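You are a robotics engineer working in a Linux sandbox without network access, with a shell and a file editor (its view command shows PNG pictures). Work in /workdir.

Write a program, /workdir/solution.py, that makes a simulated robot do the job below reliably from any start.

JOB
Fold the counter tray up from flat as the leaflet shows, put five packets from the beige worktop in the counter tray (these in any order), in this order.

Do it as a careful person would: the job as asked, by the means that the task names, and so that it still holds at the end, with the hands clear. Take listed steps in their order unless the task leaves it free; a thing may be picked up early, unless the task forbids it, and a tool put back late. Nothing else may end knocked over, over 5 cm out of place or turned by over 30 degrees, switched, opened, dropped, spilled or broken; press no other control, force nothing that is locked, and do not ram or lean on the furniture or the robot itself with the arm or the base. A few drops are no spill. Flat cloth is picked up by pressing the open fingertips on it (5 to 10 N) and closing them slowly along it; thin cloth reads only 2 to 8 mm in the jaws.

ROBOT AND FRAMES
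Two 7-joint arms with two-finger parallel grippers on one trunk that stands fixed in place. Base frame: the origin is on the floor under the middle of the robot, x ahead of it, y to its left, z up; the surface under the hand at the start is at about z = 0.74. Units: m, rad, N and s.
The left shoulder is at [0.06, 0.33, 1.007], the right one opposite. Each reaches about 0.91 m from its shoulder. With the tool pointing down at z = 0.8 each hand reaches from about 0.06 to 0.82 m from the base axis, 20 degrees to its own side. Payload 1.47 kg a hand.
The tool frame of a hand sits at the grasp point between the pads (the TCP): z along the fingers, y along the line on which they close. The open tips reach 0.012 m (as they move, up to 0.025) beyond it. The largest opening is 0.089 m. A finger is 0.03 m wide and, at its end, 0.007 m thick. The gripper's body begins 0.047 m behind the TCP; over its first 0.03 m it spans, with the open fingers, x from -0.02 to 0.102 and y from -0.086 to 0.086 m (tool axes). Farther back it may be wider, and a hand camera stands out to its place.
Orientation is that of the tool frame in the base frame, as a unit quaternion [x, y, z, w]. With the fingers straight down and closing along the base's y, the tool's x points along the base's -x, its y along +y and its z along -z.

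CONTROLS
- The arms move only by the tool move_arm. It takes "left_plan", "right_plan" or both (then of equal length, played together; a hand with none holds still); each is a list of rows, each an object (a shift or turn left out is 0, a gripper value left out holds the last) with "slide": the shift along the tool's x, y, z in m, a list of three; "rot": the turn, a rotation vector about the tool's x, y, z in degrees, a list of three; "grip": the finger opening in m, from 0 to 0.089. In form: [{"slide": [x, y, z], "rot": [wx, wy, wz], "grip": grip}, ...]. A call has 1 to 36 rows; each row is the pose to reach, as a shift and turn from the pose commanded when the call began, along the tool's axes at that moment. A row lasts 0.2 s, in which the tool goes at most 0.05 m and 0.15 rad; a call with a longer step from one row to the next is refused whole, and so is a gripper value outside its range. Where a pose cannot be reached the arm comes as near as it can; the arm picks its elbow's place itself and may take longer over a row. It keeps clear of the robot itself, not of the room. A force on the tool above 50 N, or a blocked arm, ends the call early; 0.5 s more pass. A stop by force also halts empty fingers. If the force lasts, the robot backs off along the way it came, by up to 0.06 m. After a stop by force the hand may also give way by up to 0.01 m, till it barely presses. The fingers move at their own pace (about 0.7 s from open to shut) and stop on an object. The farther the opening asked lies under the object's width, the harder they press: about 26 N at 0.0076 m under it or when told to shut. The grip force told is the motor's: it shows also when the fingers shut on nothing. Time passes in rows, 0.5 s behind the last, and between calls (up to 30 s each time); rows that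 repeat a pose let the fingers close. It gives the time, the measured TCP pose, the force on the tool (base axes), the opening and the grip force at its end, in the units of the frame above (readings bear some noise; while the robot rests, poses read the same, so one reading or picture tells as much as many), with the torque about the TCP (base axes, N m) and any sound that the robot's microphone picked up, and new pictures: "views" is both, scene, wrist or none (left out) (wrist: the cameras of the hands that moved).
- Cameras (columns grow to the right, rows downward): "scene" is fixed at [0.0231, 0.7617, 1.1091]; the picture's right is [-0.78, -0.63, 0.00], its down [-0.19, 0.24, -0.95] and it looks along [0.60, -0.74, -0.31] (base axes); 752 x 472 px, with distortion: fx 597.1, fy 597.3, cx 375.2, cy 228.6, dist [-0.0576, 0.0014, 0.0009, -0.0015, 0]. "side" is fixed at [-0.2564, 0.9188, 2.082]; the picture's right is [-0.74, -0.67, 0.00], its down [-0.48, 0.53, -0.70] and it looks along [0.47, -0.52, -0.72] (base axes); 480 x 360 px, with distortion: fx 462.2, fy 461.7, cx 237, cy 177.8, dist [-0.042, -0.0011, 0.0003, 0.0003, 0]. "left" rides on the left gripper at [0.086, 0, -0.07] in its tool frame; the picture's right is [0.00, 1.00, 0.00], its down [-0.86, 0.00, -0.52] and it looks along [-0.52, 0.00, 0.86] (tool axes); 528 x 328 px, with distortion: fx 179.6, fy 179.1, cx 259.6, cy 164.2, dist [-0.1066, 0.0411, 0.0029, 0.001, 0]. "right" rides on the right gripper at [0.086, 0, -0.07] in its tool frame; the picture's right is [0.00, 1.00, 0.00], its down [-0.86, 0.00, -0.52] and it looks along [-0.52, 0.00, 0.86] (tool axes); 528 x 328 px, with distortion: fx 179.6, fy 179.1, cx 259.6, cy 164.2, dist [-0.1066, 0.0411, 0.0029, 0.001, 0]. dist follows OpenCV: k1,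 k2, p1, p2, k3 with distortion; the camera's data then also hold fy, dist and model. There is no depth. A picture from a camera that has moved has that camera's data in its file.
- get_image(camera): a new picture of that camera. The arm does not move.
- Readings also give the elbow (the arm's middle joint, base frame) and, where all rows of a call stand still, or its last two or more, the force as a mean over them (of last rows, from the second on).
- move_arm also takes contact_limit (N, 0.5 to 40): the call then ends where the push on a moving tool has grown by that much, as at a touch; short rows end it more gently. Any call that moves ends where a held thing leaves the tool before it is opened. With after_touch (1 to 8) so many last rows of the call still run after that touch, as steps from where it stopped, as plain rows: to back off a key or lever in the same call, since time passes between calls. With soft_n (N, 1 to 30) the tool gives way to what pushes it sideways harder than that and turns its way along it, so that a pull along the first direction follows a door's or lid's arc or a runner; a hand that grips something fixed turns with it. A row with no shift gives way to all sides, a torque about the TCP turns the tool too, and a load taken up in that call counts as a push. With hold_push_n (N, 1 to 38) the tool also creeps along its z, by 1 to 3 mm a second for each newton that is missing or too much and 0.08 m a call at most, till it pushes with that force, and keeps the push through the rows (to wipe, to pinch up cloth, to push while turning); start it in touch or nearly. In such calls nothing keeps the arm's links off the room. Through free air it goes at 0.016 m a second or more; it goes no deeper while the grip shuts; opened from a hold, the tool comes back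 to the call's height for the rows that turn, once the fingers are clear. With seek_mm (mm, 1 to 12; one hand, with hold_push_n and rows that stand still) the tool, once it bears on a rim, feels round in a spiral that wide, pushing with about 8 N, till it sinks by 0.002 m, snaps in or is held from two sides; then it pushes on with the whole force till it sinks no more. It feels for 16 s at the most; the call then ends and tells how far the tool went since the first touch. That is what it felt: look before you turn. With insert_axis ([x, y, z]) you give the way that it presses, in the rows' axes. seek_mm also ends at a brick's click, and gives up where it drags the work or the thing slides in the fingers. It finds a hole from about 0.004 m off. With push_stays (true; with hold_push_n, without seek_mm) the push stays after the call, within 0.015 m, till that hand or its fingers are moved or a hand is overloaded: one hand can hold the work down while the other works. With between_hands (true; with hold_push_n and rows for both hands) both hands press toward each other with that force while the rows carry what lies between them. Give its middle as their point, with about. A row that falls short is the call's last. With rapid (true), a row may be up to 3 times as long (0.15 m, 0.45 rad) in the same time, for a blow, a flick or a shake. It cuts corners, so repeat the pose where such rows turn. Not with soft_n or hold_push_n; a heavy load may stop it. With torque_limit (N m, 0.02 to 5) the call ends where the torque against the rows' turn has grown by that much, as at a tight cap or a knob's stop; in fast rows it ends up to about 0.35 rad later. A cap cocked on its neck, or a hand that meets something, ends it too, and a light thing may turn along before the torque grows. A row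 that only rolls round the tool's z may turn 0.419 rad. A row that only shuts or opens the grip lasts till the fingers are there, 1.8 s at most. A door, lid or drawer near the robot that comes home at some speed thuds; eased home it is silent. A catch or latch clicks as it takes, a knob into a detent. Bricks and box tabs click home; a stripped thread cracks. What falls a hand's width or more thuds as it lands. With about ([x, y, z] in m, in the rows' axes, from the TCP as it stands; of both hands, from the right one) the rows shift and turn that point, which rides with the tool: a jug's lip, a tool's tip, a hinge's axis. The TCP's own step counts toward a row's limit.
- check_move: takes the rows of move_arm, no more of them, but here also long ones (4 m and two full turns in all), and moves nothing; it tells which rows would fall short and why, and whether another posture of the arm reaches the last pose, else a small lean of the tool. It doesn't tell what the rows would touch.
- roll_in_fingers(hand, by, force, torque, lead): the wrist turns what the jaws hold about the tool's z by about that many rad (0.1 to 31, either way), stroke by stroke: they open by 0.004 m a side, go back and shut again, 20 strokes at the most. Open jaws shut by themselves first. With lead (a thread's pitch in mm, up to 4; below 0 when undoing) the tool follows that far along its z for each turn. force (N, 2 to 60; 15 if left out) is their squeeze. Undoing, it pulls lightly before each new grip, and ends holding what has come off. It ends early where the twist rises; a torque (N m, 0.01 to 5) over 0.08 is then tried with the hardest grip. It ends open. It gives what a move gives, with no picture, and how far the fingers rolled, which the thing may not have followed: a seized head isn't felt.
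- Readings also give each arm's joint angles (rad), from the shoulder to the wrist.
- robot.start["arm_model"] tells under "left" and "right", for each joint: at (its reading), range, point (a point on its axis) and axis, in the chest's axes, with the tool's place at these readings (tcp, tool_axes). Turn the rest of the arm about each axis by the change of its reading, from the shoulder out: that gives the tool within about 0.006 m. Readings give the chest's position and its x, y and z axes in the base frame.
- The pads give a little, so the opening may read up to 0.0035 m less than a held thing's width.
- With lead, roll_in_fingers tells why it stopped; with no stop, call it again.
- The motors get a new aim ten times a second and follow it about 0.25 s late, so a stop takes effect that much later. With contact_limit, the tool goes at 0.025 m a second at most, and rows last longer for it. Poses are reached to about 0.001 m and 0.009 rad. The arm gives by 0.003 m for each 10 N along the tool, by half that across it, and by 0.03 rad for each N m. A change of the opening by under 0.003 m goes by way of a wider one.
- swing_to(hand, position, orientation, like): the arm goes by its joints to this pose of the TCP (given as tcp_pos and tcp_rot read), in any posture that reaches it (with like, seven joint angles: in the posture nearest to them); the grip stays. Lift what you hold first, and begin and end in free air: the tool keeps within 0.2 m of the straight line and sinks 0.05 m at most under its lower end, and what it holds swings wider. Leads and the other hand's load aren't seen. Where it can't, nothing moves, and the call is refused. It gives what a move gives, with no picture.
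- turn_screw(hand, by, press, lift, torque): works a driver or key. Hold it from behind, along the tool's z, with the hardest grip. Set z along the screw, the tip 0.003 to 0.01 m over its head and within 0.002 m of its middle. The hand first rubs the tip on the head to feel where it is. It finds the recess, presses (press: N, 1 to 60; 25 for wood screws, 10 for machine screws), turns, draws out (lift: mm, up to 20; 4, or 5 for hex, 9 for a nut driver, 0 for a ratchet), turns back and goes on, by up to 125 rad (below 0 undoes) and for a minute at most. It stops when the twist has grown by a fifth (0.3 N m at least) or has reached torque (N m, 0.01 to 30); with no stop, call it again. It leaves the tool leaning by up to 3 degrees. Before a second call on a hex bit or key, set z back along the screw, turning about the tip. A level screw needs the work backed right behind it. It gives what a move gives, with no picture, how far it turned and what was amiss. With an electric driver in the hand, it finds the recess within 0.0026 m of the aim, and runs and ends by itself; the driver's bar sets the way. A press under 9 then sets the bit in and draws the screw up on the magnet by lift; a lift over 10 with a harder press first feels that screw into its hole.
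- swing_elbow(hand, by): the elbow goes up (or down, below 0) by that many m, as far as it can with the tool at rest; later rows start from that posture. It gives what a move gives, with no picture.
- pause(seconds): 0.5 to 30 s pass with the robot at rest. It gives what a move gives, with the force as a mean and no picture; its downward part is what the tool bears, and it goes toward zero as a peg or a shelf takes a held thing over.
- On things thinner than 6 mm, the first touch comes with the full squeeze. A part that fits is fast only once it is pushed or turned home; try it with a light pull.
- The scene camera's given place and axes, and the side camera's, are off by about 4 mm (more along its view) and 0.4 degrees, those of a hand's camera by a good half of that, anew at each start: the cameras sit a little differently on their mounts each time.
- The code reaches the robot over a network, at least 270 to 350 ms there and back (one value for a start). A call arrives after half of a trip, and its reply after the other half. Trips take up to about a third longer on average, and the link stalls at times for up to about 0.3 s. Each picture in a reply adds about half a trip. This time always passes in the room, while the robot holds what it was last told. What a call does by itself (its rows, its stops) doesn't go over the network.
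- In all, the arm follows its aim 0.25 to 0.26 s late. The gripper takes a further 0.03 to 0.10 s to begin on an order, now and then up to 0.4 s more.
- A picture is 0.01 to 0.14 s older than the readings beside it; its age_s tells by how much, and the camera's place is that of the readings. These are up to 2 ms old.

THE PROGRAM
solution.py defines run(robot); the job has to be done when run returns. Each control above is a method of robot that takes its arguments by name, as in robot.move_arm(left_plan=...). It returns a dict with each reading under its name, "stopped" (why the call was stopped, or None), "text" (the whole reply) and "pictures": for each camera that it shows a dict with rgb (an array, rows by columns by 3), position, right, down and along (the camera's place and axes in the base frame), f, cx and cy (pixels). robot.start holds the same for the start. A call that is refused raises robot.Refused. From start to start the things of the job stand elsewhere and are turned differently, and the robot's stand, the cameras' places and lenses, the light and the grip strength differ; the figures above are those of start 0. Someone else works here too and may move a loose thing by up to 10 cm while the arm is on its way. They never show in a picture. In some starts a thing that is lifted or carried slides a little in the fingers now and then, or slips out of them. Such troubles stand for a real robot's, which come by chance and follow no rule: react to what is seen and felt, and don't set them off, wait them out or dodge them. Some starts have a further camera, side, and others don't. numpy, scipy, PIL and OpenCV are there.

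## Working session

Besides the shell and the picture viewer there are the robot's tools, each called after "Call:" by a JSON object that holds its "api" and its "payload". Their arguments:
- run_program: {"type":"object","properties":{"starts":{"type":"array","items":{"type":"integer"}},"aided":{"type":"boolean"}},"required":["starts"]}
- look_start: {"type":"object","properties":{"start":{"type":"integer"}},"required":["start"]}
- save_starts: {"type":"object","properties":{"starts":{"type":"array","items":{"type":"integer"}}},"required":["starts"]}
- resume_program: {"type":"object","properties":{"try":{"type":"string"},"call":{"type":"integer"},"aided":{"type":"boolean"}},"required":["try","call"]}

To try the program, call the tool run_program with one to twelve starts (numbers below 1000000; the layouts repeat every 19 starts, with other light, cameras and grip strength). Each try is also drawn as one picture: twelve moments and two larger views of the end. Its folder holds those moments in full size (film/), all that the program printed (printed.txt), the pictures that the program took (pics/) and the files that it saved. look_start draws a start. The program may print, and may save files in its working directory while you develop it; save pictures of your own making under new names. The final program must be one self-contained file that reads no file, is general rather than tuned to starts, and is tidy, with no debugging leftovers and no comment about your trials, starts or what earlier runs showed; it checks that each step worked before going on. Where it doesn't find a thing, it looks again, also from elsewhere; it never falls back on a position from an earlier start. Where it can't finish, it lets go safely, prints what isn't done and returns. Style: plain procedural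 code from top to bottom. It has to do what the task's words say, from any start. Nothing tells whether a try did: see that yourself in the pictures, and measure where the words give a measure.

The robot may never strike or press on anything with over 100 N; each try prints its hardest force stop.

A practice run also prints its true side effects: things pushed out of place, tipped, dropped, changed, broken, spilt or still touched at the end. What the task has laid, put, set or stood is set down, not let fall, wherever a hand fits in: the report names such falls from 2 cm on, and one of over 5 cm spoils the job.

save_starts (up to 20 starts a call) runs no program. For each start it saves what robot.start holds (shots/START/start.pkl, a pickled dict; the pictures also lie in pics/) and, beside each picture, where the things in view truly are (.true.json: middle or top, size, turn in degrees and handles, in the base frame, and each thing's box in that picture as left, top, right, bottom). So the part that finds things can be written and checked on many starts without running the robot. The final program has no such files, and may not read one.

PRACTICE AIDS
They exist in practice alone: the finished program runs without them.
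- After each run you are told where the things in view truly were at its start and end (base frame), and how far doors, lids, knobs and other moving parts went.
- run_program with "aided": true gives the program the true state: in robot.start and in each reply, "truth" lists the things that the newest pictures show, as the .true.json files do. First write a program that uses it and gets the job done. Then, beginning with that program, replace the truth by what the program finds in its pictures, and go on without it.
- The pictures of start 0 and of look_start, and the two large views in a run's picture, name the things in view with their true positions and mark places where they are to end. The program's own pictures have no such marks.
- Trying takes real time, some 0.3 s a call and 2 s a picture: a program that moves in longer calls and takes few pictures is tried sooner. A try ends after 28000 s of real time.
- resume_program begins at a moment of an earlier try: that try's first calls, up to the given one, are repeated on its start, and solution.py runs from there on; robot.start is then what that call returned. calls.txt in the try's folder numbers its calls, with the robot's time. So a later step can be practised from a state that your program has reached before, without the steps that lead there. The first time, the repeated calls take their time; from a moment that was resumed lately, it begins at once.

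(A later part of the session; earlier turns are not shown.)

```bash
cd /workdir; wc -l src/*.py; cat src/1_head.py src/3_motion.py
```

```text
  127 src/1_head.py
  240 src/2_vision.py
  194 src/3_motion.py
  112 src/4_survey.py
  250 src/5_fold.py
  253 src/6_packets.py
   64 src/7_main.py
 1240 total
"""Fold the counter tray up from flat and put the five packets in it.

A place is (x, y, yaw) on the worktop. The tray's u runs along its length to the robot's left,
its v across it, away from the robot. A pose is (position, rotation matrix, finger opening).
"""
import contextlib
import re

import cv2
import numpy as np
from scipy import ndimage
from scipy.spatial.transform import Rotation

HANDS = ("left", "right")
SIDE = {"left": 1, "right": -1}
OTHER = {"left": "right", "right": "left"}
UP = np.array([0.0, 0.0, 1.0])
CORNERS = (1, 1), (1, -1), (-1, -1), (-1, 1)

# The arms: the left shoulder, the wrist's distance behind the TCP and its reach (m), each joint's give
# (rad for each N m), the stiffness along the tool (N/m) and the TCP's height over the worktop on its travels (m).
SHOULDER, WRIST, REACH = np.array([0.06, 0.33, 1.007]), 0.247, 0.705
JOINT_GIVE = np.array([0.75, 1.75, 1.3, 0.75, 4.4, 4.4, 7.0]) / 1000
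STIFFNESS, PAD_GIVE = 7000, 0.00013
CRUISE = 0.125

# The tray's blank (m), measured from its middle and from crease to crease.
CARD = 0.003
HALF_LENGTH, HALF_WIDTH = 0.153, 0.0765
WALL, EAR_HINGE, EAR = 0.0525, 0.150, 0.070
OUTER, TOP, INNER = 0.0532, 0.007, 0.0496
FLAP_EDGE = HALF_LENGTH + OUTER + TOP + INNER
PACKET_COUNT = 5
PACKET_LENGTH, PACKET_WIDTH, PACKET_HEIGHT = 0.076, 0.044, 0.040
PACKET_BOX = ((PACKET_LENGTH / 2, PACKET_WIDTH / 2),)

state = {}


class Failed(Exception):
    """A step did not work, even when it was tried again."""


# ---------------------------------------------------------------- geometry

def unit(v):
    return np.asarray(v, float) / np.linalg.norm(v)


def turn(axis, degrees):
    return Rotation.from_rotvec(unit(axis) * np.radians(degrees)).as_matrix()


def heading_2d(degrees):
    return np.array([np.cos(np.radians(degrees)), np.sin(np.radians(degrees))])


def axes(place):
    """The middle of a place on the worktop, and its u and v."""
    c, s = np.cos(place[2]), np.sin(place[2])
    return np.array([place[0], place[1], state["table"]]), np.array([-s, c, 0.0]), np.array([c, s, 0.0])


def in_base(places, points):
    """Points given as (u, v, height) at a place, or at each of many places, in the base frame."""
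    x, y, yaw = np.moveaxis(np.asarray(places)[..., None], -2, 0)
    u, v, height = np.asarray(points, float).T
    c, s = np.cos(yaw), np.sin(yaw)
    return np.stack(np.broadcast_arrays(x - s * u + c * v, y + c * u + s * v, state["table"] + height), axis=-1)


def clearance(place, points, boxes):
    """How far points lie outside boxes that are given as half sizes (u, v) round a place; below 0 inside."""
    c, u, v = axes(place)
    along, across = np.abs((points - c) @ u), np.abs((points - c) @ v)
    return np.min([np.maximum(along - a, across - b) for a, b in boxes], axis=0)


def place_grid(middle, reach, step):
    lines = [m + np.arange(-round(r / s), round(r / s) + 1) * s for m, r, s in zip(middle, reach, step)]
    return np.stack(np.meshgrid(*lines, indexing="ij"), axis=-1).reshape(-1, 3)


def flap_line(outer, top, inner):
    """The creases and the edge of an end flap as (u, height), with its creases at these angles."""
    steps = [[HALF_LENGTH, CARD / 2], OUTER * heading_2d(outer), TOP * heading_2d(outer + top),
             INNER * heading_2d(outer + top + inner)]
    return np.cumsum(steps, axis=0)


def wall_points(side, angle, points):
    """Points (u, up the wall, off its inner face) of the long wall on that side of v, as (u, v, height)."""
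    c, s = heading_2d(angle)
    u, up, off = np.asarray(points, float).T
    return np.column_stack([u, side * (HALF_WIDTH + up * c - off * s), CARD / 2 + up * s + off * c])


def ear_points(side, end, wall, angle, points):
    """Points (from the ear's crease, up the wall) of an ear, as (u, v, height)."""
    c, s = heading_2d(angle)
    return wall_points(side, wall, [(end * (EAR_HINGE + r * c), up, r * s) for r, up in points])


def tray_panels(folds):
    """The tray's panels as lists of corners (u, v, height)."""
    panels = [np.array([(a * HALF_LENGTH, b * HALF_WIDTH, CARD / 2) for a, b in CORNERS])]
    ear = [(0, 0.003), (EAR - 0.005, 0.004), (EAR, 0.010), (EAR, 0.032), (0.046, 0.0475), (0, 0.0495)]
    for side in (1, -1):
        wall = folds["wall", side]
        panels.append(wall_points(side, wall, [(EAR_HINGE, 0, 0), (EAR_HINGE, WALL, 0), (-EAR_HINGE, WALL, 0), (-EAR_HINGE, 0, 0)]))
        panels += [ear_points(side, end, wall, folds["ear", side, end], ear) for end in (1, -1)]
    for end in (1, -1):
        line = flap_line(folds["outer", end], folds["top", end], folds["inner", end])
        for i, (near, far) in enumerate(((HALF_WIDTH, HALF_WIDTH), (0.072, 0.072), (0.072, 0.070))):
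            corners = ((i, near), (i + 1, far), (i + 1, -far), (i, -near))
            panels.append(np.array([(end * line[k, 0], v, line[k, 1]) for k, v in corners]))
    return panels


def packet_hull():
    """Points (u, v, height) on a packet that lies along u: a round body with a flat seal at each end."""
    ring = [heading_2d(a) for a in range(0, 360, 30)]
    ring = [np.sign(d) * np.abs(d) ** 0.75 for d in ring]
    body = [(end * 0.021, d[0] * PACKET_WIDTH / 2, (1 + d[1]) * PACKET_HEIGHT / 2) for end in (1, -1) for d in ring]
    seals = [(end * PACKET_LENGTH / 2, side * PACKET_WIDTH / 2, PACKET_HEIGHT / 2) for end in (1, -1) for side in (1, -1)]
    return np.array(body + seals)


# ---------------------------------------------------------------- moving

def measured(hand):
    reply = state["reply"]
    rotation = Rotation.from_quat(reply[hand + "_tcp_rot"]).as_matrix()
    return np.array(reply[hand + "_tcp_pos"]), rotation, reply[hand + "_finger_gap"]


def force_on(hand):
    return np.array(state["reply"][hand + "_contact_force"])


def tip_length(opening):
    """How far the fingertips reach beyond the TCP."""
    return np.sqrt(0.0549 ** 2 - (opening / 2 - 0.0093) ** 2) - 0.0297


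def pointing_down(camera):
    """The tool with its fingers straight down and its camera on that side."""
    x = unit([camera[0], camera[1], 0])
    return np.column_stack([x, np.cross(-UP, x), -UP])


def leaning(way, degrees):
    """The turn that tips the wrist that way."""
    return turn(np.cross(UP, way), degrees)


def tips_at(point, rotation, opening=0.0):
    """The pose with that point midway between the fingertips."""
    return point - rotation[:, 2] * tip_length(opening), rotation, opening


def pad_at(point, rotation, opening, way):
    """The pose in which the pad of the finger that is farther that way ends at the point."""
    return tips_at(point - rotation[:, 1] * np.sign(rotation[:, 1] @ way) * opening / 2, rotation, opening)


def raised(pose, height):
    return pose[0] + UP * height, pose[1], pose[2]


def opened(pose, opening):
    return pose[0], pose[1], opening


def stretch(hand, pose):
    """How far the wrist is from the shoulder."""
    return np.linalg.norm(pose[0] - WRIST * pose[1][:, 2] - SHOULDER * (1, SIDE[hand], 1), axis=-1)


def jacobian(hand):
    model = state["robot"].start["arm_model"][hand]
    rotation, shift, points, joint_axes = np.eye(3), np.zeros(3), [], []
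    for point, axis, at, now in zip(model["point"], model["axis"], model["at"], state["reply"][hand + "_joint angles"]):
        points.append(rotation @ point + shift)
        joint_axes.append(unit(rotation @ axis))
        joint = Rotation.from_rotvec(joint_axes[-1] * (now - at)).as_matrix()
        rotation, shift = joint @ rotation, joint @ (shift - points[-1]) + points[-1]
    return np.vstack([np.cross(joint_axes, rotation @ model["tcp"] + shift - points).T, np.transpose(joint_axes)])


def braced(hand, pose, force, at=None, torque=np.zeros(3)):
    """The pose to ask for so that the yielding arm stands at pose while the force acts on it at that point."""
    J = jacobian(hand)
    torque = torque if at is None else np.cross(at - pose[0], force)
    give = J @ (JOINT_GIVE * (J.T @ np.r_[force, torque]))
    return pose[0] - give[:3], Rotation.from_rotvec(-give[3:]).as_matrix() @ pose[1], pose[2]


def angle_between(a, b):
    return Rotation.from_matrix(a[1].T @ b[1]).magnitude()


def between(a, b, share):
    rotation = Rotation.from_rotvec(Rotation.from_matrix(a[1].T @ b[1]).as_rotvec() * share).as_matrix()
    return a[0] + share * (b[0] - a[0]), a[1] @ rotation, a[2] + share * (b[2] - a[2])


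def short_rows(goals, step):
    """The way from the hands' aims through the goals, cut into rows that the arms accept."""
    rows = []
    for a, b in zip([state["aim"]] + goals, goals):
        count = max(max(np.linalg.norm(b[hand][0] - a[hand][0]) / step, angle_between(a[hand], b[hand]) / 0.14) for hand in b)
        count = max(int(np.ceil(count - 1e-6)), 1)
        rows += [{hand: between(a[hand], b[hand], (i + 1) / count) for hand in b} for i in range(count)]
    return rows


def plan_for(hand, rows):
    position, rotation, opening = state["aim"][hand]
    plan = []
    for goal in (row[hand] for row in rows):
        plan.append({"slide": (rotation.T @ (goal[0] - position)).tolist(),
                     "rot": Rotation.from_matrix(rotation.T @ goal[1]).as_rotvec(degrees=True).tolist()})
        if abs(goal[2] - opening) > 1e-6:
            plan[-1]["grip"] = opening = float(np.clip(goal[2], 0, 0.089))
    return plan


def take_reply(reply):
    state["reply"] = reply
    state["clicks"] += str(reply.get("heard")).count("click")


def move(ways, step=0.04, **options):
    """Take each hand through its list of poses, both in step. False if a touch or the loss of a load broke in."""
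    count = max(len(way) for way in ways.values())
    rows = [{hand: way[min(i, len(way) - 1)] for hand, way in ways.items()} for i in range(count)]
    kept = True
    while rows:
        rows = short_rows(rows, step)
        done = min(len(rows), 36)
        plans = {hand + "_plan": plan_for(hand, rows[:done]) for hand in ways}
        try:
            take_reply(state["robot"].move_arm(views="none", **plans, **options))
        except state["robot"].Refused as refusal:
            raise Failed(f"a move was refused ({refusal})")
        stopped = state["reply"]["stopped"]
        if stopped:
            done = int((re.findall(r"row (\d+)", stopped) + [done])[0])
        misses = []
        for hand in ways:
            asked = rows[done - 1][hand]
            felt = braced(hand, measured(hand), force_on(hand), torque=state["reply"][hand + "_torque"])
            misses.append(max(np.linalg.norm(felt[0] - asked[0]), angle_between(felt, asked) / 10))
            astray = misses[-1] > 0.003 and np.linalg.norm(force_on(hand)) < 2.5
            state["aim"][hand] = opened(felt, asked[2]) if stopped or astray or "hold_push_n" in options else asked
        if stopped and "as much as was asked" in stopped:
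            return False
        if stopped and "left the tool" not in stopped:
            raise Failed(stopped)
        if done == len(rows) and max(misses) > 0.01 and "out of reach" in state["reply"]["text"]:
            raise Failed("a pose was out of reach")
        kept = kept and not stopped
        rows = rows[done:] or (rows[-1:] if stopped else [])
    return kept


def wait(seconds):
    for _ in range(int(np.ceil(seconds / 30))):
        take_reply(state["robot"].pause(seconds=min(seconds, 30)))


def heading_of(hand, rotation):
    """Where the camera stands: 0 is away from the robot, 90 toward the other hand. The wrist turns from -140 to 220."""
    return (140 - SIDE[hand] * np.degrees(np.arctan2(rotation[1, 0], rotation[0, 0]))) % 360 - 140


def wound_heading(hand):
    """The hand's heading now, with the whole turns that its last joint tells of."""
    heading = heading_of(hand, measured(hand)[1])
    return heading - 360 * round((heading + np.degrees(state["reply"][hand + "_joint angles"][6])) / 360)


def travel(goals, height=CRUISE):
    """Take the hands up, over everything on the worktop and down to their goals."""
    ways = {}
    for hand, goal in goals.items():
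        now = opened(measured(hand), state["aim"][hand][2])
        a, b = (raised(pose, max(state["table"] + height - pose[0][2], 0)) for pose in (now, goal))
        if np.linalg.norm((goal[0] - now[0])[:2]) < 0.02 and angle_between(now, goal) < 0.2:
            a = b = now
        spin = SIDE[hand] * (wound_heading(hand) - heading_of(hand, goal[1]))
        rest = Rotation.from_matrix(goal[1] @ (turn(UP, spin) @ now[1]).T).as_rotvec()
        shares = np.linspace(0, 1, 4) if a is not now or abs(spin) > 90 else []
        ways[hand] = [now] * 2 * int(np.linalg.norm(force_on(hand)) > 4)
        ways[hand] += [(a[0] + t * (b[0] - a[0]), Rotation.from_rotvec(rest * t).as_matrix() @ turn(UP, spin * t) @ now[1],
                        now[2] + t * (goal[2] - now[2])) for t in shares] + [goal]
    kept = move(ways)
    if any(np.linalg.norm(state["aim"][hand][0] - goal[0]) > 1e-6 for hand, goal in goals.items()):
        kept = move({hand: [goal] for hand, goal in goals.items()}) and kept
    return kept


def lower(goals):
    """Take the hands down slowly to goals where they should meet nothing."""
    if not move({hand: [goal] for hand, goal in goals.items()}, 0.01, contact_limit=6):
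        raise Failed("something was in the hand's way")


def feel_down(poses):
    """Lower the hands to poses in which they should just touch. Gives how much higher each one does."""
    heights, found = dict.fromkeys(poses, 0.003), {}
    while len(found) < len(poses):
        move({hand: [raised(pose, found.get(hand, heights[hand]))] for hand, pose in poses.items()}, 0.01)
        for hand in set(poses) - set(found):
            if force_on(hand)[2] > 2.5:
                found[hand] = heights[hand] + force_on(hand)[2] / STIFFNESS
            elif heights[hand] < -0.008:
                raise Failed("the fingers felt nothing under them")
            heights[hand] -= 0.0015
    return found
```

```bash
cd /workdir; cat src/5_fold.py
```

```text
# ---------------------------------------------------------------- folding

PAD_OPENING, NARROW, HOLD = 0.056, 0.03, 13
# A pry, stage by stage: the panel's angle, the hand's added lean (degrees) and the squeeze (N).
WALL_PRY = ((0, -2, 20), (4, -5, 24), (8, -9, 26), (14, -14, 28), (22, -20, 30), (28, -16, 30), (35, -6, 27), (42, 4, 22))
END_PRY = ((0, 0, 14), (5, -2, 16), (10, -4, 17), (15, -4, 17), (25, -4, 15), (35, -4, 13), (45, -4, 11))
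# The bend of a long wall: its angle, the pad's overlap (m), the lean, the opening and the push on the pad (out, up).
BEND = np.array([(15, 0.011, 0, PAD_OPENING, 26, 4), (30, 0.012, -5, PAD_OPENING, 22, 4), (45, 0.014, -10, PAD_OPENING, 16, 5),
                 (65, 0.016, -10, PAD_OPENING, 12, 5), (100, 0.014, -10, NARROW, 11, 6), (130, 0.011, 14, NARROW, 10, 8),
                 (148, 0.011, 14, NARROW, 7, 11)])
# The roll of an end flap: the outer wall's angle, the inner wall's angle to it and the hand's lean (degrees).
ROLL = ((0, 14, 12), (2, 24, 20), (10, 28, 22), (20, 30, 25), (30, 33, 25), (40, 36, 25), (50, 39, 25),
        (60, 43, 25), (70, 48, 25), (80, 54, 25), (88, 60, 26), (90, 70, 27))
# The tuck after it: the inner pad's gap to the end wall and its height, the outer pad's gap (m) and the lean (degrees).
TUCK = ((0.033, 0.071, 0.006, 25), (0.034, 0.06, 0.003, 20), (0.034, 0.048, 0.003, 10), (0.034, 0.04, 0.004, 0),
        (0.032, 0.026, 0.003, 0), (0.03, 0.008, 0, 0))


def pad_pose(hand, out, camera, at, lean, push=(0, 0), side=0, opening=PAD_OPENING, finger=1):
    """The pose with the outer finger's pad (or the inner one's: finger -1) ending at (out, up) from the tray's middle.

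    The wrist leans outward by lean and toward the camera by side; the card pushes on the pad with (out, up) newtons.
    """
    point = axes(state["tray"])[0] + out * at[0] + UP * at[1]
    rotation = leaning(out, lean) @ leaning(camera, side) @ pointing_down(camera)
    return braced(hand, pad_at(point, rotation, opening, out * finger), out * push[0] + UP * push[1], point)


def on_panel(edge, angle, lean, overlap, push=0):
    """Where a pad ends that bears on a panel with its edge at (out, up), and the force on it."""
    along = heading_2d(max(angle, 90 - lean))
    normal = np.array([along[1], -along[0]])
    at = edge - along * overlap + normal * CARD / 2
    return (at[0], max(at[1], 0.001 + 0.007 * np.sin(np.radians(lean)))), lean, normal * push


def hold_tray(hand):
    """Press the floor down with the shut fingertips, at the hand's own end."""
    c, u, _ = axes(state["tray"])
    point = c + u * SIDE[hand] * 0.1 + UP * CARD
    pose = tips_at(point, pointing_down(u * SIDE[hand]))
    travel({hand: raised(pose, 0.075)})
    confirm_tray([OTHER[hand]])
    lower({hand: raised(pose, 0.008)})
    move({hand: [raised(pose, 0.002), pose, braced(hand, pose, UP * HOLD * 0.6, point)]}, 0.005)
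    for _ in range(4):
        if abs(HOLD - force_on(hand)[2]) > 1.5:
            move({hand: [braced(hand, state["aim"][hand], UP * (HOLD - force_on(hand)[2]), point)]})
    if force_on(hand)[2] < HOLD / 2:
        raise Failed("the holding hand did not reach the tray's floor")
    confirm_tray([OTHER[hand]])


def at_walls(hand):
    """The way out over the hand's long wall, the side for its camera, how far out the card ends, its lean and opening."""
    _, u, v = axes(state["tray"])
    side = 1 if hand == state["back"] else -1
    cos, sin = heading_2d(min(state["folds"]["wall", side], 90))
    fingers = (18, NARROW) if state["folds"]["wall", side] > 70 else (4.5, PAD_OPENING)
    return v * side, u * SIDE[hand], HALF_WIDTH + (WALL + 0.001) * cos * (fingers[1] > NARROW) + CARD / 2 * sin, *fingers


def at_ends(hand):
    """The same for the hand's end."""
    _, u, v = axes(state["tray"])
    rolled = state["folds"]["top", SIDE[hand]] > 45
    return u * SIDE[hand], v, HALF_LENGTH + CARD if rolled else FLAP_EDGE - 0.0005, 4.5, PAD_OPENING


def flank(at, side):
    """Set a pad down on the worktop just outside each of two opposite edges of the card.

    Gives a function for a hand's pose with its pad that far out and up from the edge, under that push and leaning more.
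    """
    heights = dict.fromkeys(HANDS, 0.015 * np.sin(np.radians(max(-side, 0))))

    def pose(hand, out=0, up=0, push=(0, 0), more=0):
        way, camera, edge, lean, opening = at(hand)
        return pad_pose(hand, way, camera, (edge + out - push[0] * PAD_GIVE, up + heights[hand]), lean + more, push, side, opening)

    travel({hand: pose(hand, 0.008, 0.09) for hand in HANDS})
    confirm_tray(HANDS)
    lower({hand: pose(hand, 0.008, 0.007) for hand in HANDS})
    for hand, height in feel_down({hand: pose(hand, 0.008) for hand in HANDS}).items():
        heights[hand] += height
    return pose


def pry(hand, at, side, stages):
    """Squeeze the card between two pads and raise one, so that the flat panel there bends up. False if the pad lost it."""
    def play(part, step):
        move({hand: [pose(hand, *(WALL * heading_2d(angle) - (WALL, 0)), (squeeze, 0.1 * angle if angle else 4), lean) for angle, lean, squeeze in part],
              OTHER[hand]: [pose(OTHER[hand], push=(squeeze, 6)) for _, _, squeeze in part]}, step)

    pose = flank(at, side)
    move({either: [pose(either, 0.008, 0, (0, 3)), pose(either, 0, 0, (2, 3))] for either in HANDS}, 0.004)
    play(stages[:1], 0.004)
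    play(stages[1:] + stages[-1:] * 3, 0.04)
    lifted = force_on(hand) @ at(hand)[0] > 3
    angle, lean, _ = stages[-1]
    play([(0.75 * angle, 0.6 * lean, 6), (0.5 * angle, 0.3 * lean, 0)], 0.04)
    move({either: [pose(either, 0.011, 0.014), pose(either, 0.011, 0.07)] for either in HANDS})
    return lifted


def bend_wall(hand, side, dwell):
    """One pad stops the card at its opposite edge. The other bends a long wall well past upright, as card springs back."""
    def sweep(angles, efforts, step, gap=0.0):
        ways = {hand: [], OTHER[hand]: []}
        for angle, effort in zip(angles, efforts):
            overlap, lean, opening, *push = (np.interp(angle, BEND[:, 0], column) for column in BEND.T[1:])
            at = on_panel((HALF_WIDTH + gap, CARD / 2) + WALL * heading_2d(angle), angle, lean, overlap)[0]
            ways[hand].append(pad_pose(hand, *at_walls(hand)[:2], at, lean, effort * np.array(push), 6, opening))
            ways[OTHER[hand]].append(pose(OTHER[hand], push=(min(effort, 1) * push[0], 5)))
        move(ways, step)

    start, top = state["folds"]["wall", side], BEND[-1, 0]
    pose = flank(at_walls, 6)
    sweep([start], [0], 0.008, 0.008)
    angles = np.linspace(start, top, 14)
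    sweep(angles, np.minimum((angles - start) / 25, 1), 0.007)
    for effort in np.linspace(1.2, 2.4, 7):
        if np.linalg.norm(force_on(hand)) < 18:
            sweep([top], [effort], 0.04)
    wait(dwell)
    sweep(np.linspace(top, 78, 7)[1:], (0.4, 0.2, 0, 0, 0, 0), 0.04)
    move({hand: [raised(state["aim"][hand], 0.06)] * 2, OTHER[hand]: [pose(OTHER[hand], 0.008, 0.004), pose(OTHER[hand], 0.008, 0.07)]})
    state["folds"].update({("wall", side): 90.0, ("ear", side, 1): -15.0, ("ear", side, -1): -15.0})
    locate_tray([("ear", side, 1), ("ear", side, -1)])


def fold_wall(side):
    hand = state["back"] if side == 1 else OTHER[state["back"]]
    if state["folds"]["wall", side] < 12:
        pry(hand, at_walls, 6, WALL_PRY[:5])
        pry(hand, at_walls, 6, WALL_PRY)
        state["folds"]["wall", side] = 22.0
        locate_tray()
    if state["folds"]["wall", side] < 12:
        raise Failed("a long wall stayed flat")
    for dwell in (30, 60, 120):
        bend_wall(hand, side, dwell)
        if state["folds"]["wall", side] > 88:
            return
    if state["folds"]["wall", side] < 78:
        raise Failed("a long wall did not stay up")


def fold_ears(hand):
    """One hand holds the floor down. The other's shut fingers sweep both ears of its end in, past square."""
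    hold_tray(OTHER[hand])
    c, u, v = axes(state["tray"])
    ears, top = [("ear", side, SIDE[hand]) for side in (1, -1)], 152
    for side in (1, -1):
        end, out = u * SIDE[hand], v * side
        crease = c + end * EAR_HINGE + out * (HALF_WIDTH + 0.03 * heading_2d(state["folds"]["wall", side])[0])

        def on_ear(angle, push=0.0, gap=0.0):
            cos, sin = heading_2d(angle)
            normal = end * sin + out * cos
            point = crease + (end * cos - out * sin) * 0.04 + UP * 0.018
            point = point + normal * (0.015 * abs(sin) + 0.009 * abs(cos) + CARD / 2 + gap)
            return braced(hand, tips_at(point, pointing_down(end)), normal * push, point)

        start = state["folds"]["ear", side, SIDE[hand]] - 10
        travel({hand: raised(on_ear(start, gap=0.012), 0.06)})
        lower({hand: on_ear(start, gap=0.012)})
        move({hand: [on_ear(angle, 2) for angle in np.linspace(start, top, 13)]})
        wait(5)
        move({hand: [on_ear(angle) for angle in np.linspace(top, 72, 6)] + [raised(on_ear(72), 0.085)]})
        state["folds"]["ear", side, SIDE[hand]] = 86.0
    locate_tray(ears)
    if min(state["folds"][ear] for ear in ears) < 55:
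        raise Failed("an ear did not stay in")


def end_pose(hand, at, lean=0, push=(0, 0), **fingers):
    return pad_pose(hand, *at_ends(hand)[:2], at, lean, push, **fingers)


def roll_end(hand):
    """Raise the hand's end flap and roll it over the ears. The inner finger takes it over from the outer one."""
    def on_flap(outer, inner, lean, **fingers):
        return end_pose(hand, *on_panel(flap_line(outer, inner / 2, inner / 2)[3], outer + inner, lean, 0.012, 5), **fingers)

    travel({hand: end_pose(hand, (FLAP_EDGE + 0.008, 0.06), 8)})
    lower({hand: end_pose(hand, (FLAP_EDGE + 0.008, 0.006), 8)})
    move({hand: [end_pose(hand, (FLAP_EDGE + 0.008, 0.002), 8)]}, 0.004)
    move({hand: [on_flap(*stage) for stage in ROLL]}, 0.006)
    move({hand: [on_flap(*ROLL[-1], opening=opening) for opening in np.linspace(0.05, 0, 10)]})
    move({hand: [on_flap(*ROLL[-1][:2], 15, opening=opening, finger=-1) for opening in np.linspace(0.004, 0.058, 10)]})
    move({hand: [astride(hand, *stage) for stage in TUCK[:3]]}, 0.004)


def astride(hand, gap, height, spare=0.0, lean=0):
    """The pose with a finger on each side of the end wall: the inner one that gap from it, the outer one that spare."""
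    opening = (gap + 0.01 + spare) / np.cos(np.radians(lean))
    return end_pose(hand, (HALF_LENGTH - 0.0085 - gap, height), lean, opening=opening, finger=-1)


def lock_end(hand):
    """Pinch the end wall shut, draw its inner half down till the tabs stand in their slots, and press them home."""
    move({hand: [astride(hand, *stage) for stage in TUCK[3:]]}, 0.004)
    low, high = astride(hand, 0, 0.006), astride(hand, 0, 0.015)
    move({hand: [astride(hand, gap, 0.006) for gap in np.linspace(0.024, 0, 5)] + [opened(low, 0)] * 2}, 0.004)
    for _ in range(5):
        if measured(hand)[2] > 4 * CARD:
            wait(2)
    move({hand: [opened(low, 0.018)] * 2 + [opened(high, 0.018)] + [opened(high, 0.004)] * 2}, 0.005)
    drawn = opened(raised(high, -0.008), 0.004)
    move({hand: [braced(hand, drawn, UP * 15)] * 4}, 0.002)
    move({hand: [drawn, opened(drawn, 0.03), opened(drawn, 0.03), raised(opened(drawn, 0.03), 0.08)]})
    c, u, v = axes(state["tray"])
    top = tips_at(c + u * SIDE[hand] * (HALF_LENGTH - 0.006) + UP * 0.056, pointing_down(v))
    move({hand: [raised(top, 0.03)] * 4 + [raised(top, 0.008)]})
    move({hand: [top, braced(hand, top, UP * 20)]}, 0.003)
    move({hand: [state["aim"][hand]] * 12}, hold_push_n=26)
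    move({hand: [top, raised(top, 0.03)]}, 0.01)


def gather_end(hand):
    """Take a rolled flap that has sprung open between the wide open fingers."""
    travel({hand: astride(hand, 0.034, 0.085, 0.044)})
    lower({hand: astride(hand, 0.034, 0.036, 0.044)})
    move({hand: [astride(hand, 0.05, 0.036, 0.008), astride(hand, 0.05, 0.036, 0.002)]}, 0.004)


def fold_end(hand):
    """One hand holds the floor down. The other rolls its end over and locks it: each of the two tabs has to click."""
    end = SIDE[hand]
    if state["folds"]["inner", end] < 5:
        if not pry(hand, at_ends, 0, END_PRY):
            raise Failed("an end flap stayed flat")
        state["folds"]["inner", end] = 12.0
        locate_tray()
    hold_tray(OTHER[hand])
    for _ in range(3):
        clicks = state["clicks"]
        if state["folds"]["top", end] < 45:
            roll_end(hand)
        else:
            gather_end(hand)
        state["folds"].update({(crease, end): 90.0 for crease in ("outer", "top", "inner")})
        state["folds"].update({("ear", side, end): 90.0 for side in (1, -1)})
        lock_end(hand)
        state["locked"][hand] += state["clicks"] - clicks
        if state["locked"][hand] >= 2:
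            return locate_tray()
    raise Failed("the tabs did not click")
```

```bash
cd /workdir; cat src/2_vision.py src/4_survey.py
```

```text
# ---------------------------------------------------------------- seeing

def camera_of(view, mount=None):
    """The place and axes of a picture's camera, with the error of its mount taken out."""
    mount = state["mount"][view["name"]] if mount is None else mount
    return view["position"] + mount[:3] @ view["axes"], Rotation.from_rotvec(mount[3:]).as_matrix() @ view["axes"]


def project(view, points, mount=None):
    position, camera_axes = camera_of(view, mount)
    p = (np.asarray(points) - position) @ camera_axes.T
    return p[..., :2] / np.maximum(p[..., 2:], 0.005) * view["focus"] + view["centre"]


def sample(image, pixels):
    """Values of an image at these pixels; 0 outside it."""
    flat = np.clip(pixels, -10, 2000).astype(np.float32).reshape(-1, pixels.shape[-2], 2)
    parts = [cv2.remap(image, flat[i:i + 30000], None, cv2.INTER_LINEAR) for i in range(0, len(flat), 30000)]
    return np.concatenate(parts).reshape(pixels.shape[:-1])


def worktop_grid(step, x=(0.2, 1.0), y=(-0.75, 0.75)):
    X, Y = np.meshgrid(np.arange(x[0], x[1], step), np.arange(y[0], y[1], step), indexing="ij")
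    return np.stack([X, Y, np.full_like(X, state["table"])], axis=-1)


def make_view(name, picture):
    """A picture without its distortion, and how much each pixel is bare worktop, coloured or yellow."""
    focus = np.array([picture["f"], picture.get("fy", picture["f"])])
    centre = np.array([picture["cx"], picture["cy"]])
    K = np.array([[focus[0], 0, centre[0]], [0, focus[1], centre[1]], [0, 0, 1]])
    rgb = cv2.undistort(np.ascontiguousarray(picture["rgb"]), K, np.array(picture.get("dist", np.zeros(5)), float))
    rgb = cv2.GaussianBlur(rgb.astype(np.float32), (0, 0), 0.6)
    if name in HANDS:
        rgb[int(centre[1] + 0.62 * focus[1]):] = 0
    view = dict(name=name, focus=focus, centre=centre, position=np.array(picture["position"], float),
                axes=np.array([picture["right"], picture["down"], picture["along"]], float), bright=rgb[..., 1])
    logs = np.log(rgb + 4)
    a, b = logs[..., 0] - logs[..., 1], logs[..., 1] - logs[..., 2]
    if name not in state["beige"]:
        pixels = project(view, worktop_grid(0.01, (0.42, 0.75), (-0.45, 0.45)))
        A, B, G = (sample(m, pixels) for m in (a, b, rgb[..., 1]))
        pale = (G > 70) & (np.abs(A - 0.1) < 0.15) & (np.abs(B - 0.22) < 0.17)
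        if pale.sum() > 100:
            state["beige"][name] = np.median(A[pale]), np.median(B[pale])
    a0, b0 = state["beige"].get(name, (0.1, 0.2))
    a, b, lit = a - a0, b - b0, rgb[..., 0] > 35
    view["wrapper"] = np.maximum(np.clip((0.65 - a) / 0.2, 0, 1), (a > 0.97) & (rgb[..., 0] > 0.5 * np.percentile(rgb[..., 0], 90))).astype(np.float32)
    view["colour"] = (np.clip(np.maximum(a / 0.78, b / 1.25), 0, 1) * lit).astype(np.float32)
    view["yellow"] = (np.clip(np.maximum(b / 0.9, (a - 0.95) / 0.3 * (b > 0.05)), 0, 1) * lit).astype(np.float32)
    view["ground"] = ((np.abs(a - 0.03) < 0.13) & (b > -0.085) & (b < 0.25) & (rgb[..., 1] > 45)).astype(np.float32)
    return view


def outlines(view, parts):
    """For each convex part, its points and the order of those that bound it in the picture."""
    eye = camera_of(view)[0]
    found = []
    for points in parts:
        if len(points) < 10:
            normal = unit(np.cross(points[1] - points[0], points[2] - points[1]))
            shift = normal * np.sign(normal @ (eye - points[0])) * CARD / 2
        else:
            shift = np.zeros(3)
        pixels = np.clip(project(view, points + shift), -5000, 5000)
        found.append((shift, pixels, cv2.convexHull(pixels.astype(np.float32), returnPoints=False).ravel()))
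    return found


def silhouette(view, parts):
    mask = np.zeros(view["ground"].shape, np.uint8)
    for _, pixels, order in outlines(view, parts):
        cv2.fillConvexPoly(mask, np.round(pixels[order] * 8).astype(np.int32), 1, shift=3)
    return mask.astype(np.float32)


def edge_matches(view, parts, reach, hidden):
    """Points on the silhouette of the parts, each with the nearest place where colour meets bare worktop."""
    rows, first = [], 0
    for points, (shift, pixels, order) in zip(parts, outlines(view, parts)):
        for i, j in zip(order, np.roll(order, -1)):
            along = pixels[j] - pixels[i]
            count = int(min(np.linalg.norm(along) / 3, 100))
            if count:
                normal = unit([along[1], -along[0]])
                rows += [(first + i, first + j, (k + 0.5) / count, *normal, *shift) for k in range(count)]
        first += len(points)
    rows = np.array(rows).reshape(-1, 8)
    ends, share, normal, shift = rows[:, :2].astype(int), rows[:, 2:3], rows[:, 3:5], rows[:, 5:]
    points = np.vstack(parts)
    at = project(view, points[ends[:, 0]] * (1 - share) + points[ends[:, 1]] * share + shift)
    if not len(at):
        return None
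    offsets = np.arange(-reach, reach + 0.1, 0.5)
    line = at[:, None] + normal[:, None] * offsets[:, None]
    colour = sample(view["colour"], line)
    edge = (colour[:, :-1] >= 0.36) & (colour[:, 1:] < 0.36)
    edge &= sample(view["ground"], line + 3 * normal[:, None])[:, :-1] > 0.5
    edge &= sample(view["colour"], line - 2 * normal[:, None])[:, :-1] > 0.5
    k = np.argmin(np.where(edge, np.abs(offsets[:-1]), 99), axis=1)
    n = np.arange(len(k))
    offset = offsets[k] + 0.5 * (colour[n, k] - 0.36) / np.maximum(colour[n, k] - colour[n, k + 1], 1e-3)
    mask, (near, outside, inside) = silhouette(view, parts), (at + np.multiply.outer((2.5, 5, -5), normal))[:, None]
    seen = sample(np.maximum(mask, hidden), near)[0] < 0.3
    keep = seen & edge.any(axis=1)
    wrong = np.maximum(sample(view["colour"] * (1 - mask) * (1 - hidden), outside), sample(view["ground"] * mask, inside))[0] > 0.5
    return dict(ends=ends[keep], share=share[keep], normal=normal[keep], shift=shift[keep],
                goal=(at + normal * offset[:, None])[keep], wrong=(seen & wrong & ~keep).sum())


def fit_outline(views, shape, guess, spread, others=(), reaches=(8, 5, 3, 3), mounts=False):
    """Refine the numbers of a shape, and on request the cameras' mounts, till its outline lies on the pictures' edges.

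    Gives the numbers, their standard errors and the share of the outline in plain sight that lies on an edge.
    """
    names = sorted({view["name"] for view in views}) if mounts else []
    size = len(guess)
    prior = np.concatenate([guess] + [np.zeros(6) for _ in names])
    spread = np.concatenate([spread] + [[0.0025] * 3 + [0.004] * 3 for _ in names])
    values = np.concatenate([guess] + [state["mount"][name] for name in names])
    hidden = [cv2.dilate(silhouette(view, others), np.ones((5, 5))) for view in views]
    for reach in reaches:
        matches = [(view, edge_matches(view, shape(values[:size]), reach, mask)) for view, mask in zip(views, hidden)]
        matches = [(view, m) for view, m in matches if m is not None]
        if sum(len(m["goal"]) for _, m in matches) < 8:
            return values[:size], spread[:size], 0.0

        def misfit(x):
            points = np.vstack(shape(x[:size]))
            errors = []
            for view, m in matches:
                mount = x[size + 6 * names.index(view["name"]):][:6] if mounts else None
                p = points[m["ends"][:, 0]] * (1 - m["share"]) + points[m["ends"][:, 1]] * m["share"] + m["shift"]
                errors.append(((project(view, p, mount) - m["goal"]) * m["normal"]).sum(axis=1))
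            return np.concatenate(errors)

        error = misfit(values)
        slope = np.column_stack([(misfit(values + 1e-3 * d) - error) / 1e-3 for d in np.diag(spread)])
        step = np.zeros(len(values))
        for _ in range(5):
            weight = 0.25 / (1 + ((error + slope @ step) / (reach / 4)) ** 2)
            normal = slope.T @ (slope * weight[:, None]) + np.eye(len(values))
            step = -np.linalg.solve(normal, slope.T @ (weight * error) + (values - prior) / spread)
        values = values + step * spread
        for i, name in enumerate(names):
            state["mount"][name] = values[size + 6 * i:size + 6 * i + 6]
    share = len(error) / (len(error) + sum(m["wrong"] for _, m in matches))
    return values[:size], (np.sqrt(np.diag(np.linalg.inv(normal))) * spread)[:size], share


def score_places(views, maps, places, inside, around):
    """How well each place shows colour at the points inside and bare worktop at the points around."""
    points = np.vstack([inside, around])
    signs = np.r_[np.full(len(inside), 1 / len(inside)), np.full(len(around), -1 / len(around))]
    scores = np.zeros(len(places))
    for i in range(0, len(places), 4000):
        world = in_base(places[i:i + 4000], points)
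        for view, image in zip(views, maps):
            scores[i:i + 4000] += sample(image, project(view, world)) @ signs
    return scores / len(views)


def tray_parts(place, folds):
    return [in_base(place, panel) for panel in tray_panels(folds)]


def packet_parts(places):
    return [in_base(place, packet_hull()) for place in places]


def search_tray(views, middle, reach):
    """The best place for the tray, as it is folded now, within that reach of a middle."""
    panels = tray_panels(state["folds"])
    inside = np.vstack([0.85 * p + 0.15 * p.mean(axis=0) for p in panels] + [0.5 * panels[0]])
    plan = np.zeros((80, 140), np.uint8)
    for panel in panels:
        cv2.fillConvexPoly(plan, np.round(panel[:, :2] / 0.005 + (70, 40)).astype(np.int32), 1)
    rim = cv2.findContours(cv2.dilate(plan, np.ones((9, 9))), cv2.RETR_EXTERNAL, cv2.CHAIN_APPROX_NONE)[0][0][::6, 0]
    around = np.column_stack([(rim - (70, 40)) * 0.005, np.zeros(len(rim))])
    maps = [cv2.GaussianBlur(view["colour"] * (1 - view["yellow"]) - view["ground"], (0, 0), 2) for view in views]
    for step in ((0.02, 0.02, 0.1), (0.005, 0.005, 0.025)):
        places = place_grid(middle, reach, step)
        middle, reach = places[np.argmax(score_places(views, maps, places, inside, around))], step
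    return middle


def fit_tray(views, place, free=(), mounts=False):
    """The tray's place and the angles of the creases named in free; None if the pictures don't bear them out."""
    def shape(x):
        return tray_parts(x[:3], {**state["folds"], **dict(zip(free, x[3:]))})

    guess = np.r_[place, [state["folds"][name] for name in free]]
    spread = np.r_[0.02, 0.02, 0.1, [15.0] * len(free)]
    x, error, share = fit_outline(views, shape, guess, spread, packet_parts(state["packets"]), (12, 8, 5, 3, 3), mounts)
    if share < 0.85 or max(error[:2]) > 0.003 or error[2] > 0.012:
        return None
    return x[:3], dict(zip(free, x[3:]))


def search_packets(views, spots, most, screens=()):
    """Places of the packets at these spots, the plainest first. Screens are parts that may hide them."""
    inside = np.array([(u, v, 0.02) for u in (-0.03, -0.015, 0, 0.015, 0.03) for v in (-0.015, 0, 0.015)] + [(0, 0, 0.035)])
    around = np.array([(u, v, 0.02) for u in (-0.03, 0, 0.03) for v in (-0.032, 0.032)] + [(u, v, 0.02) for u in (-0.048, 0.048) for v in (-0.012, 0.012)])
    maps, yellow = [], []
    for view in views:
        free = 1 - cv2.dilate(silhouette(view, screens), np.ones((3, 3)))
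        maps.append(cv2.GaussianBlur((np.maximum(view["yellow"], 0.5 * view["colour"]) - view["ground"]) * free, (0, 0), 1))
        yellow.append(sample(cv2.GaussianBlur(view["yellow"], (0, 0), 3) * (maps[-1] > 0), project(view, in_base(spots, [(0, 0, 0.02)])))[:, 0])
    places = (spots[np.max(yellow, axis=0) > 0.15, None] + np.arange(-6, 6)[:, None] * (0, 0, np.pi / 12)).reshape(-1, 3)
    scores = np.array([score_places([view], [image], places, inside, around) for view, image in zip(views, maps)])
    scores = scores.max(axis=0) + np.minimum(scores.min(axis=0), 0) + 0.3 * scores.mean(axis=0)
    found = []
    while len(found) < most and len(places) and scores.max() > 1.0:
        found.append(places[np.argmax(scores)])
        _, u, v = axes(found[-1])
        offset = places[:, :2] - found[-1][:2]
        scores[(offset @ u[:2] / 0.062) ** 2 + (offset @ v[:2] / 0.038) ** 2 < 1] = 0
    for i, place in enumerate(found):
        others = list(screens) + packet_parts(found[:i] + found[i + 1:])
        found[i] = fit_outline(views, lambda x: packet_parts([x]), place, (0.01, 0.01, 0.3), others, (5, 4, 3))[0]
    return found


def find_packets(views, middle, reach, most):
    """Places of the packets on the worktop within that reach of a middle."""
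    spots = place_grid((*middle, 0), (*reach, 0), (0.008, 0.008, 1))
    return search_packets(views, spots, most, tray_parts(state["tray"], state["folds"]))


def find_inside(views):
    """Places of the packets in the tray, where its red floor is the ground that they stand out from."""
    rim = in_base(state["tray"], [(a * (HALF_LENGTH - 0.008), b * (HALF_WIDTH - 0.004), WALL) for a, b in CORNERS])
    inner = []
    for view in views:
        opening = silhouette(view, [rim]) * (view["bright"] > 0)
        wrapper = cv2.morphologyEx(view["wrapper"] * opening, cv2.MORPH_CLOSE, np.ones((5, 5)))
        inner.append({**view, "position": view["position"] - UP * CARD, "colour": wrapper, "yellow": wrapper, "ground": opening - wrapper})
    spots = place_grid((0, 0, 0), (HALF_LENGTH - 0.02, HALF_WIDTH - 0.015, 0), (0.006, 0.006, 1))
    return search_packets(inner, in_base(state["tray"], spots) * (1, 1, 0), PACKET_COUNT)

# ---------------------------------------------------------------- finding the things

MAP_STEP = 0.005
WORKTOP = (0.58, 0), (0.34, 0.68)
STANDS = (0, 0.23, 0.2), (0.08, 0.34, 0.2), (0.06, 0.2, 0.28)
# Boxes round the tray's middle as half sizes (u, v): what the flat blank covers, and what the folding hands need.
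BLANK = (FLAP_EDGE + 0.004, HALF_WIDTH), (EAR_HINGE + EAR, HALF_WIDTH + WALL)
FLANKS = ((0.305, 0.02),)
WORKSPACE = (0.325, 0.028), (0.275, 0.085), (0.24, 0.155), (0.05, 0.2)


def look(hands=HANDS):
    return [make_view(hand, state["robot"].get_image(camera=hand)["pictures"][hand]) for hand in hands]


def look_around(ahead, apart, height):
    """Pictures of the worktop to all sides, from two points that are that far ahead of the tray and to its sides."""
    x, y = np.clip(state["tray"][0] - 0.03, 0.42, 0.52) + ahead, np.clip(state["tray"][1], -0.1, 0.1)
    views = []
    for camera in (150, 75, 0, -90):
        travel({hand: (np.array([x, y + side * apart, state["table"] + height]), pointing_down(heading_2d(-side * camera)), PAD_OPENING)
                for hand, side in SIDE.items()})
        views += look()
    return views


def map_worktop(views):
    """Note how far each spot of the worktop is from its edge, and from what stands at its back."""
    grid = worktop_grid(MAP_STEP)
    bare = np.max([sample(view["ground"], project(view, grid)) for view in views], axis=0) > 0.5
    labels = ndimage.label(ndimage.binary_opening(bare, iterations=2))[0]
    covered = clearance(state["tray"], grid, BLANK) < 0.01
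    bare = np.isin(labels, labels[ndimage.binary_dilation(covered, iterations=2)]) & (labels > 0)
    top = np.zeros(bare.shape, np.uint8)
    cv2.fillConvexPoly(top, cv2.convexHull(np.argwhere(bare)[:, ::-1].astype(np.int32)), 1)
    for packet in state["packets"]:
        covered |= clearance(packet, grid, PACKET_BOX) < 0.025
    free = ndimage.binary_fill_holes(ndimage.binary_closing(bare | covered)) & (top > 0)
    state["to_edge"] = ndimage.distance_transform_edt(top) * MAP_STEP
    state["to_back"] = ndimage.distance_transform_edt(free | (grid[..., 0] < state["tray"][0] + 0.05)) * MAP_STEP


def room(name, points):
    cells = (points[..., :2] - worktop_grid(MAP_STEP)[0, 0, :2]) / MAP_STEP
    return ndimage.map_coordinates(state[name], np.moveaxis(cells, -1, 0), order=1)


def survey():
    """Find the flat tray, the errors of the cameras' mounts, the packets and the free worktop."""
    first = [make_view(hand, state["robot"].start["pictures"][hand]) for hand in HANDS]
    state["tray"] = search_tray(first, (0.58, 0, 0), (0.2, 0.3, 1.5))
    for i, stand in enumerate(STANDS):
        views = look_around(*stand)
        state["tray"] = search_tray(views, state["tray"], (0.14 + 0.08 * i, 0.14 + 0.08 * i, 0.5 + 0.5 * i))
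        state["packets"] = find_packets(views, *WORKTOP, PACKET_COUNT)
        found = fit_tray(views, state["tray"], mounts=True)
        if found:
            state["tray"] = found[0]
            state["packets"] = find_packets(views, *WORKTOP, PACKET_COUNT)
            if len(state["packets"]) == PACKET_COUNT or stand == STANDS[-1]:
                return map_worktop(views)
    raise Failed("the flat tray was not found")


def lookout(hand, height=0.17, along=0.17):
    """A pose over the hand's end of the tray from which its camera sees all of it."""
    c, u, _ = axes(state["tray"])
    return c + u * SIDE[hand] * along + UP * height, pointing_down(u * SIDE[hand]), SQUEEZE if holding(hand) else PAD_OPENING


def look_inside():
    """Find the packets in the tray from right above it."""
    c, u, v = axes(state["tray"])
    travel({hand: (c + u * side * 0.125 - v * 0.04 + UP * 0.14, pointing_down(v), PAD_OPENING) for hand, side in SIDE.items()})
    state["inside"] = find_inside(look())


def locate_tray(free=()):
    """Find the tray anew, with the angles of its raised walls and of the creases named in free."""
    free = sorted({*free, *[("wall", side) for side in (1, -1) if state["folds"]["wall", side] > 5]})
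    for height in (0.17, 0.22, 0.27):
        travel({hand: lookout(hand, height) for hand in HANDS})
        views = look()
        found = fit_tray(views, state["tray"], free) or fit_tray(views, search_tray(views, state["tray"], (0.14, 0.14, 0.6)), free)
        if found:
            state["tray"] = found[0]
            state["folds"].update(found[1])
            return
    raise Failed("the tray was not found")


def confirm_tray(hands):
    """Look once more just before a touch, and follow a small shift of the tray."""
    found = fit_tray(look(hands), state["tray"])
    if not found or np.abs((found[0] - state["tray"]) * (1, 1, 0.15)).max() > 0.015:
        raise Failed("the tray was not where it had been seen")
    state["tray"] = found[0]


def take_stock():
    """Find the tray and every packet anew."""
    locate_tray()
    if min(state["folds"]["top", end] for end in (1, -1)) > 45:
        look_inside()
    missing = PACKET_COUNT - len(state["inside"])
    state["packets"] = []
    for stand in STANDS:
        if len(state["packets"]) < missing:
            found = find_packets(look_around(*stand), *WORKTOP, missing)
            state["packets"] += [a for a in found if all(np.linalg.norm((a - b)[:2]) > 0.03 for b in state["packets"])]
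    del state["packets"][missing:]
```

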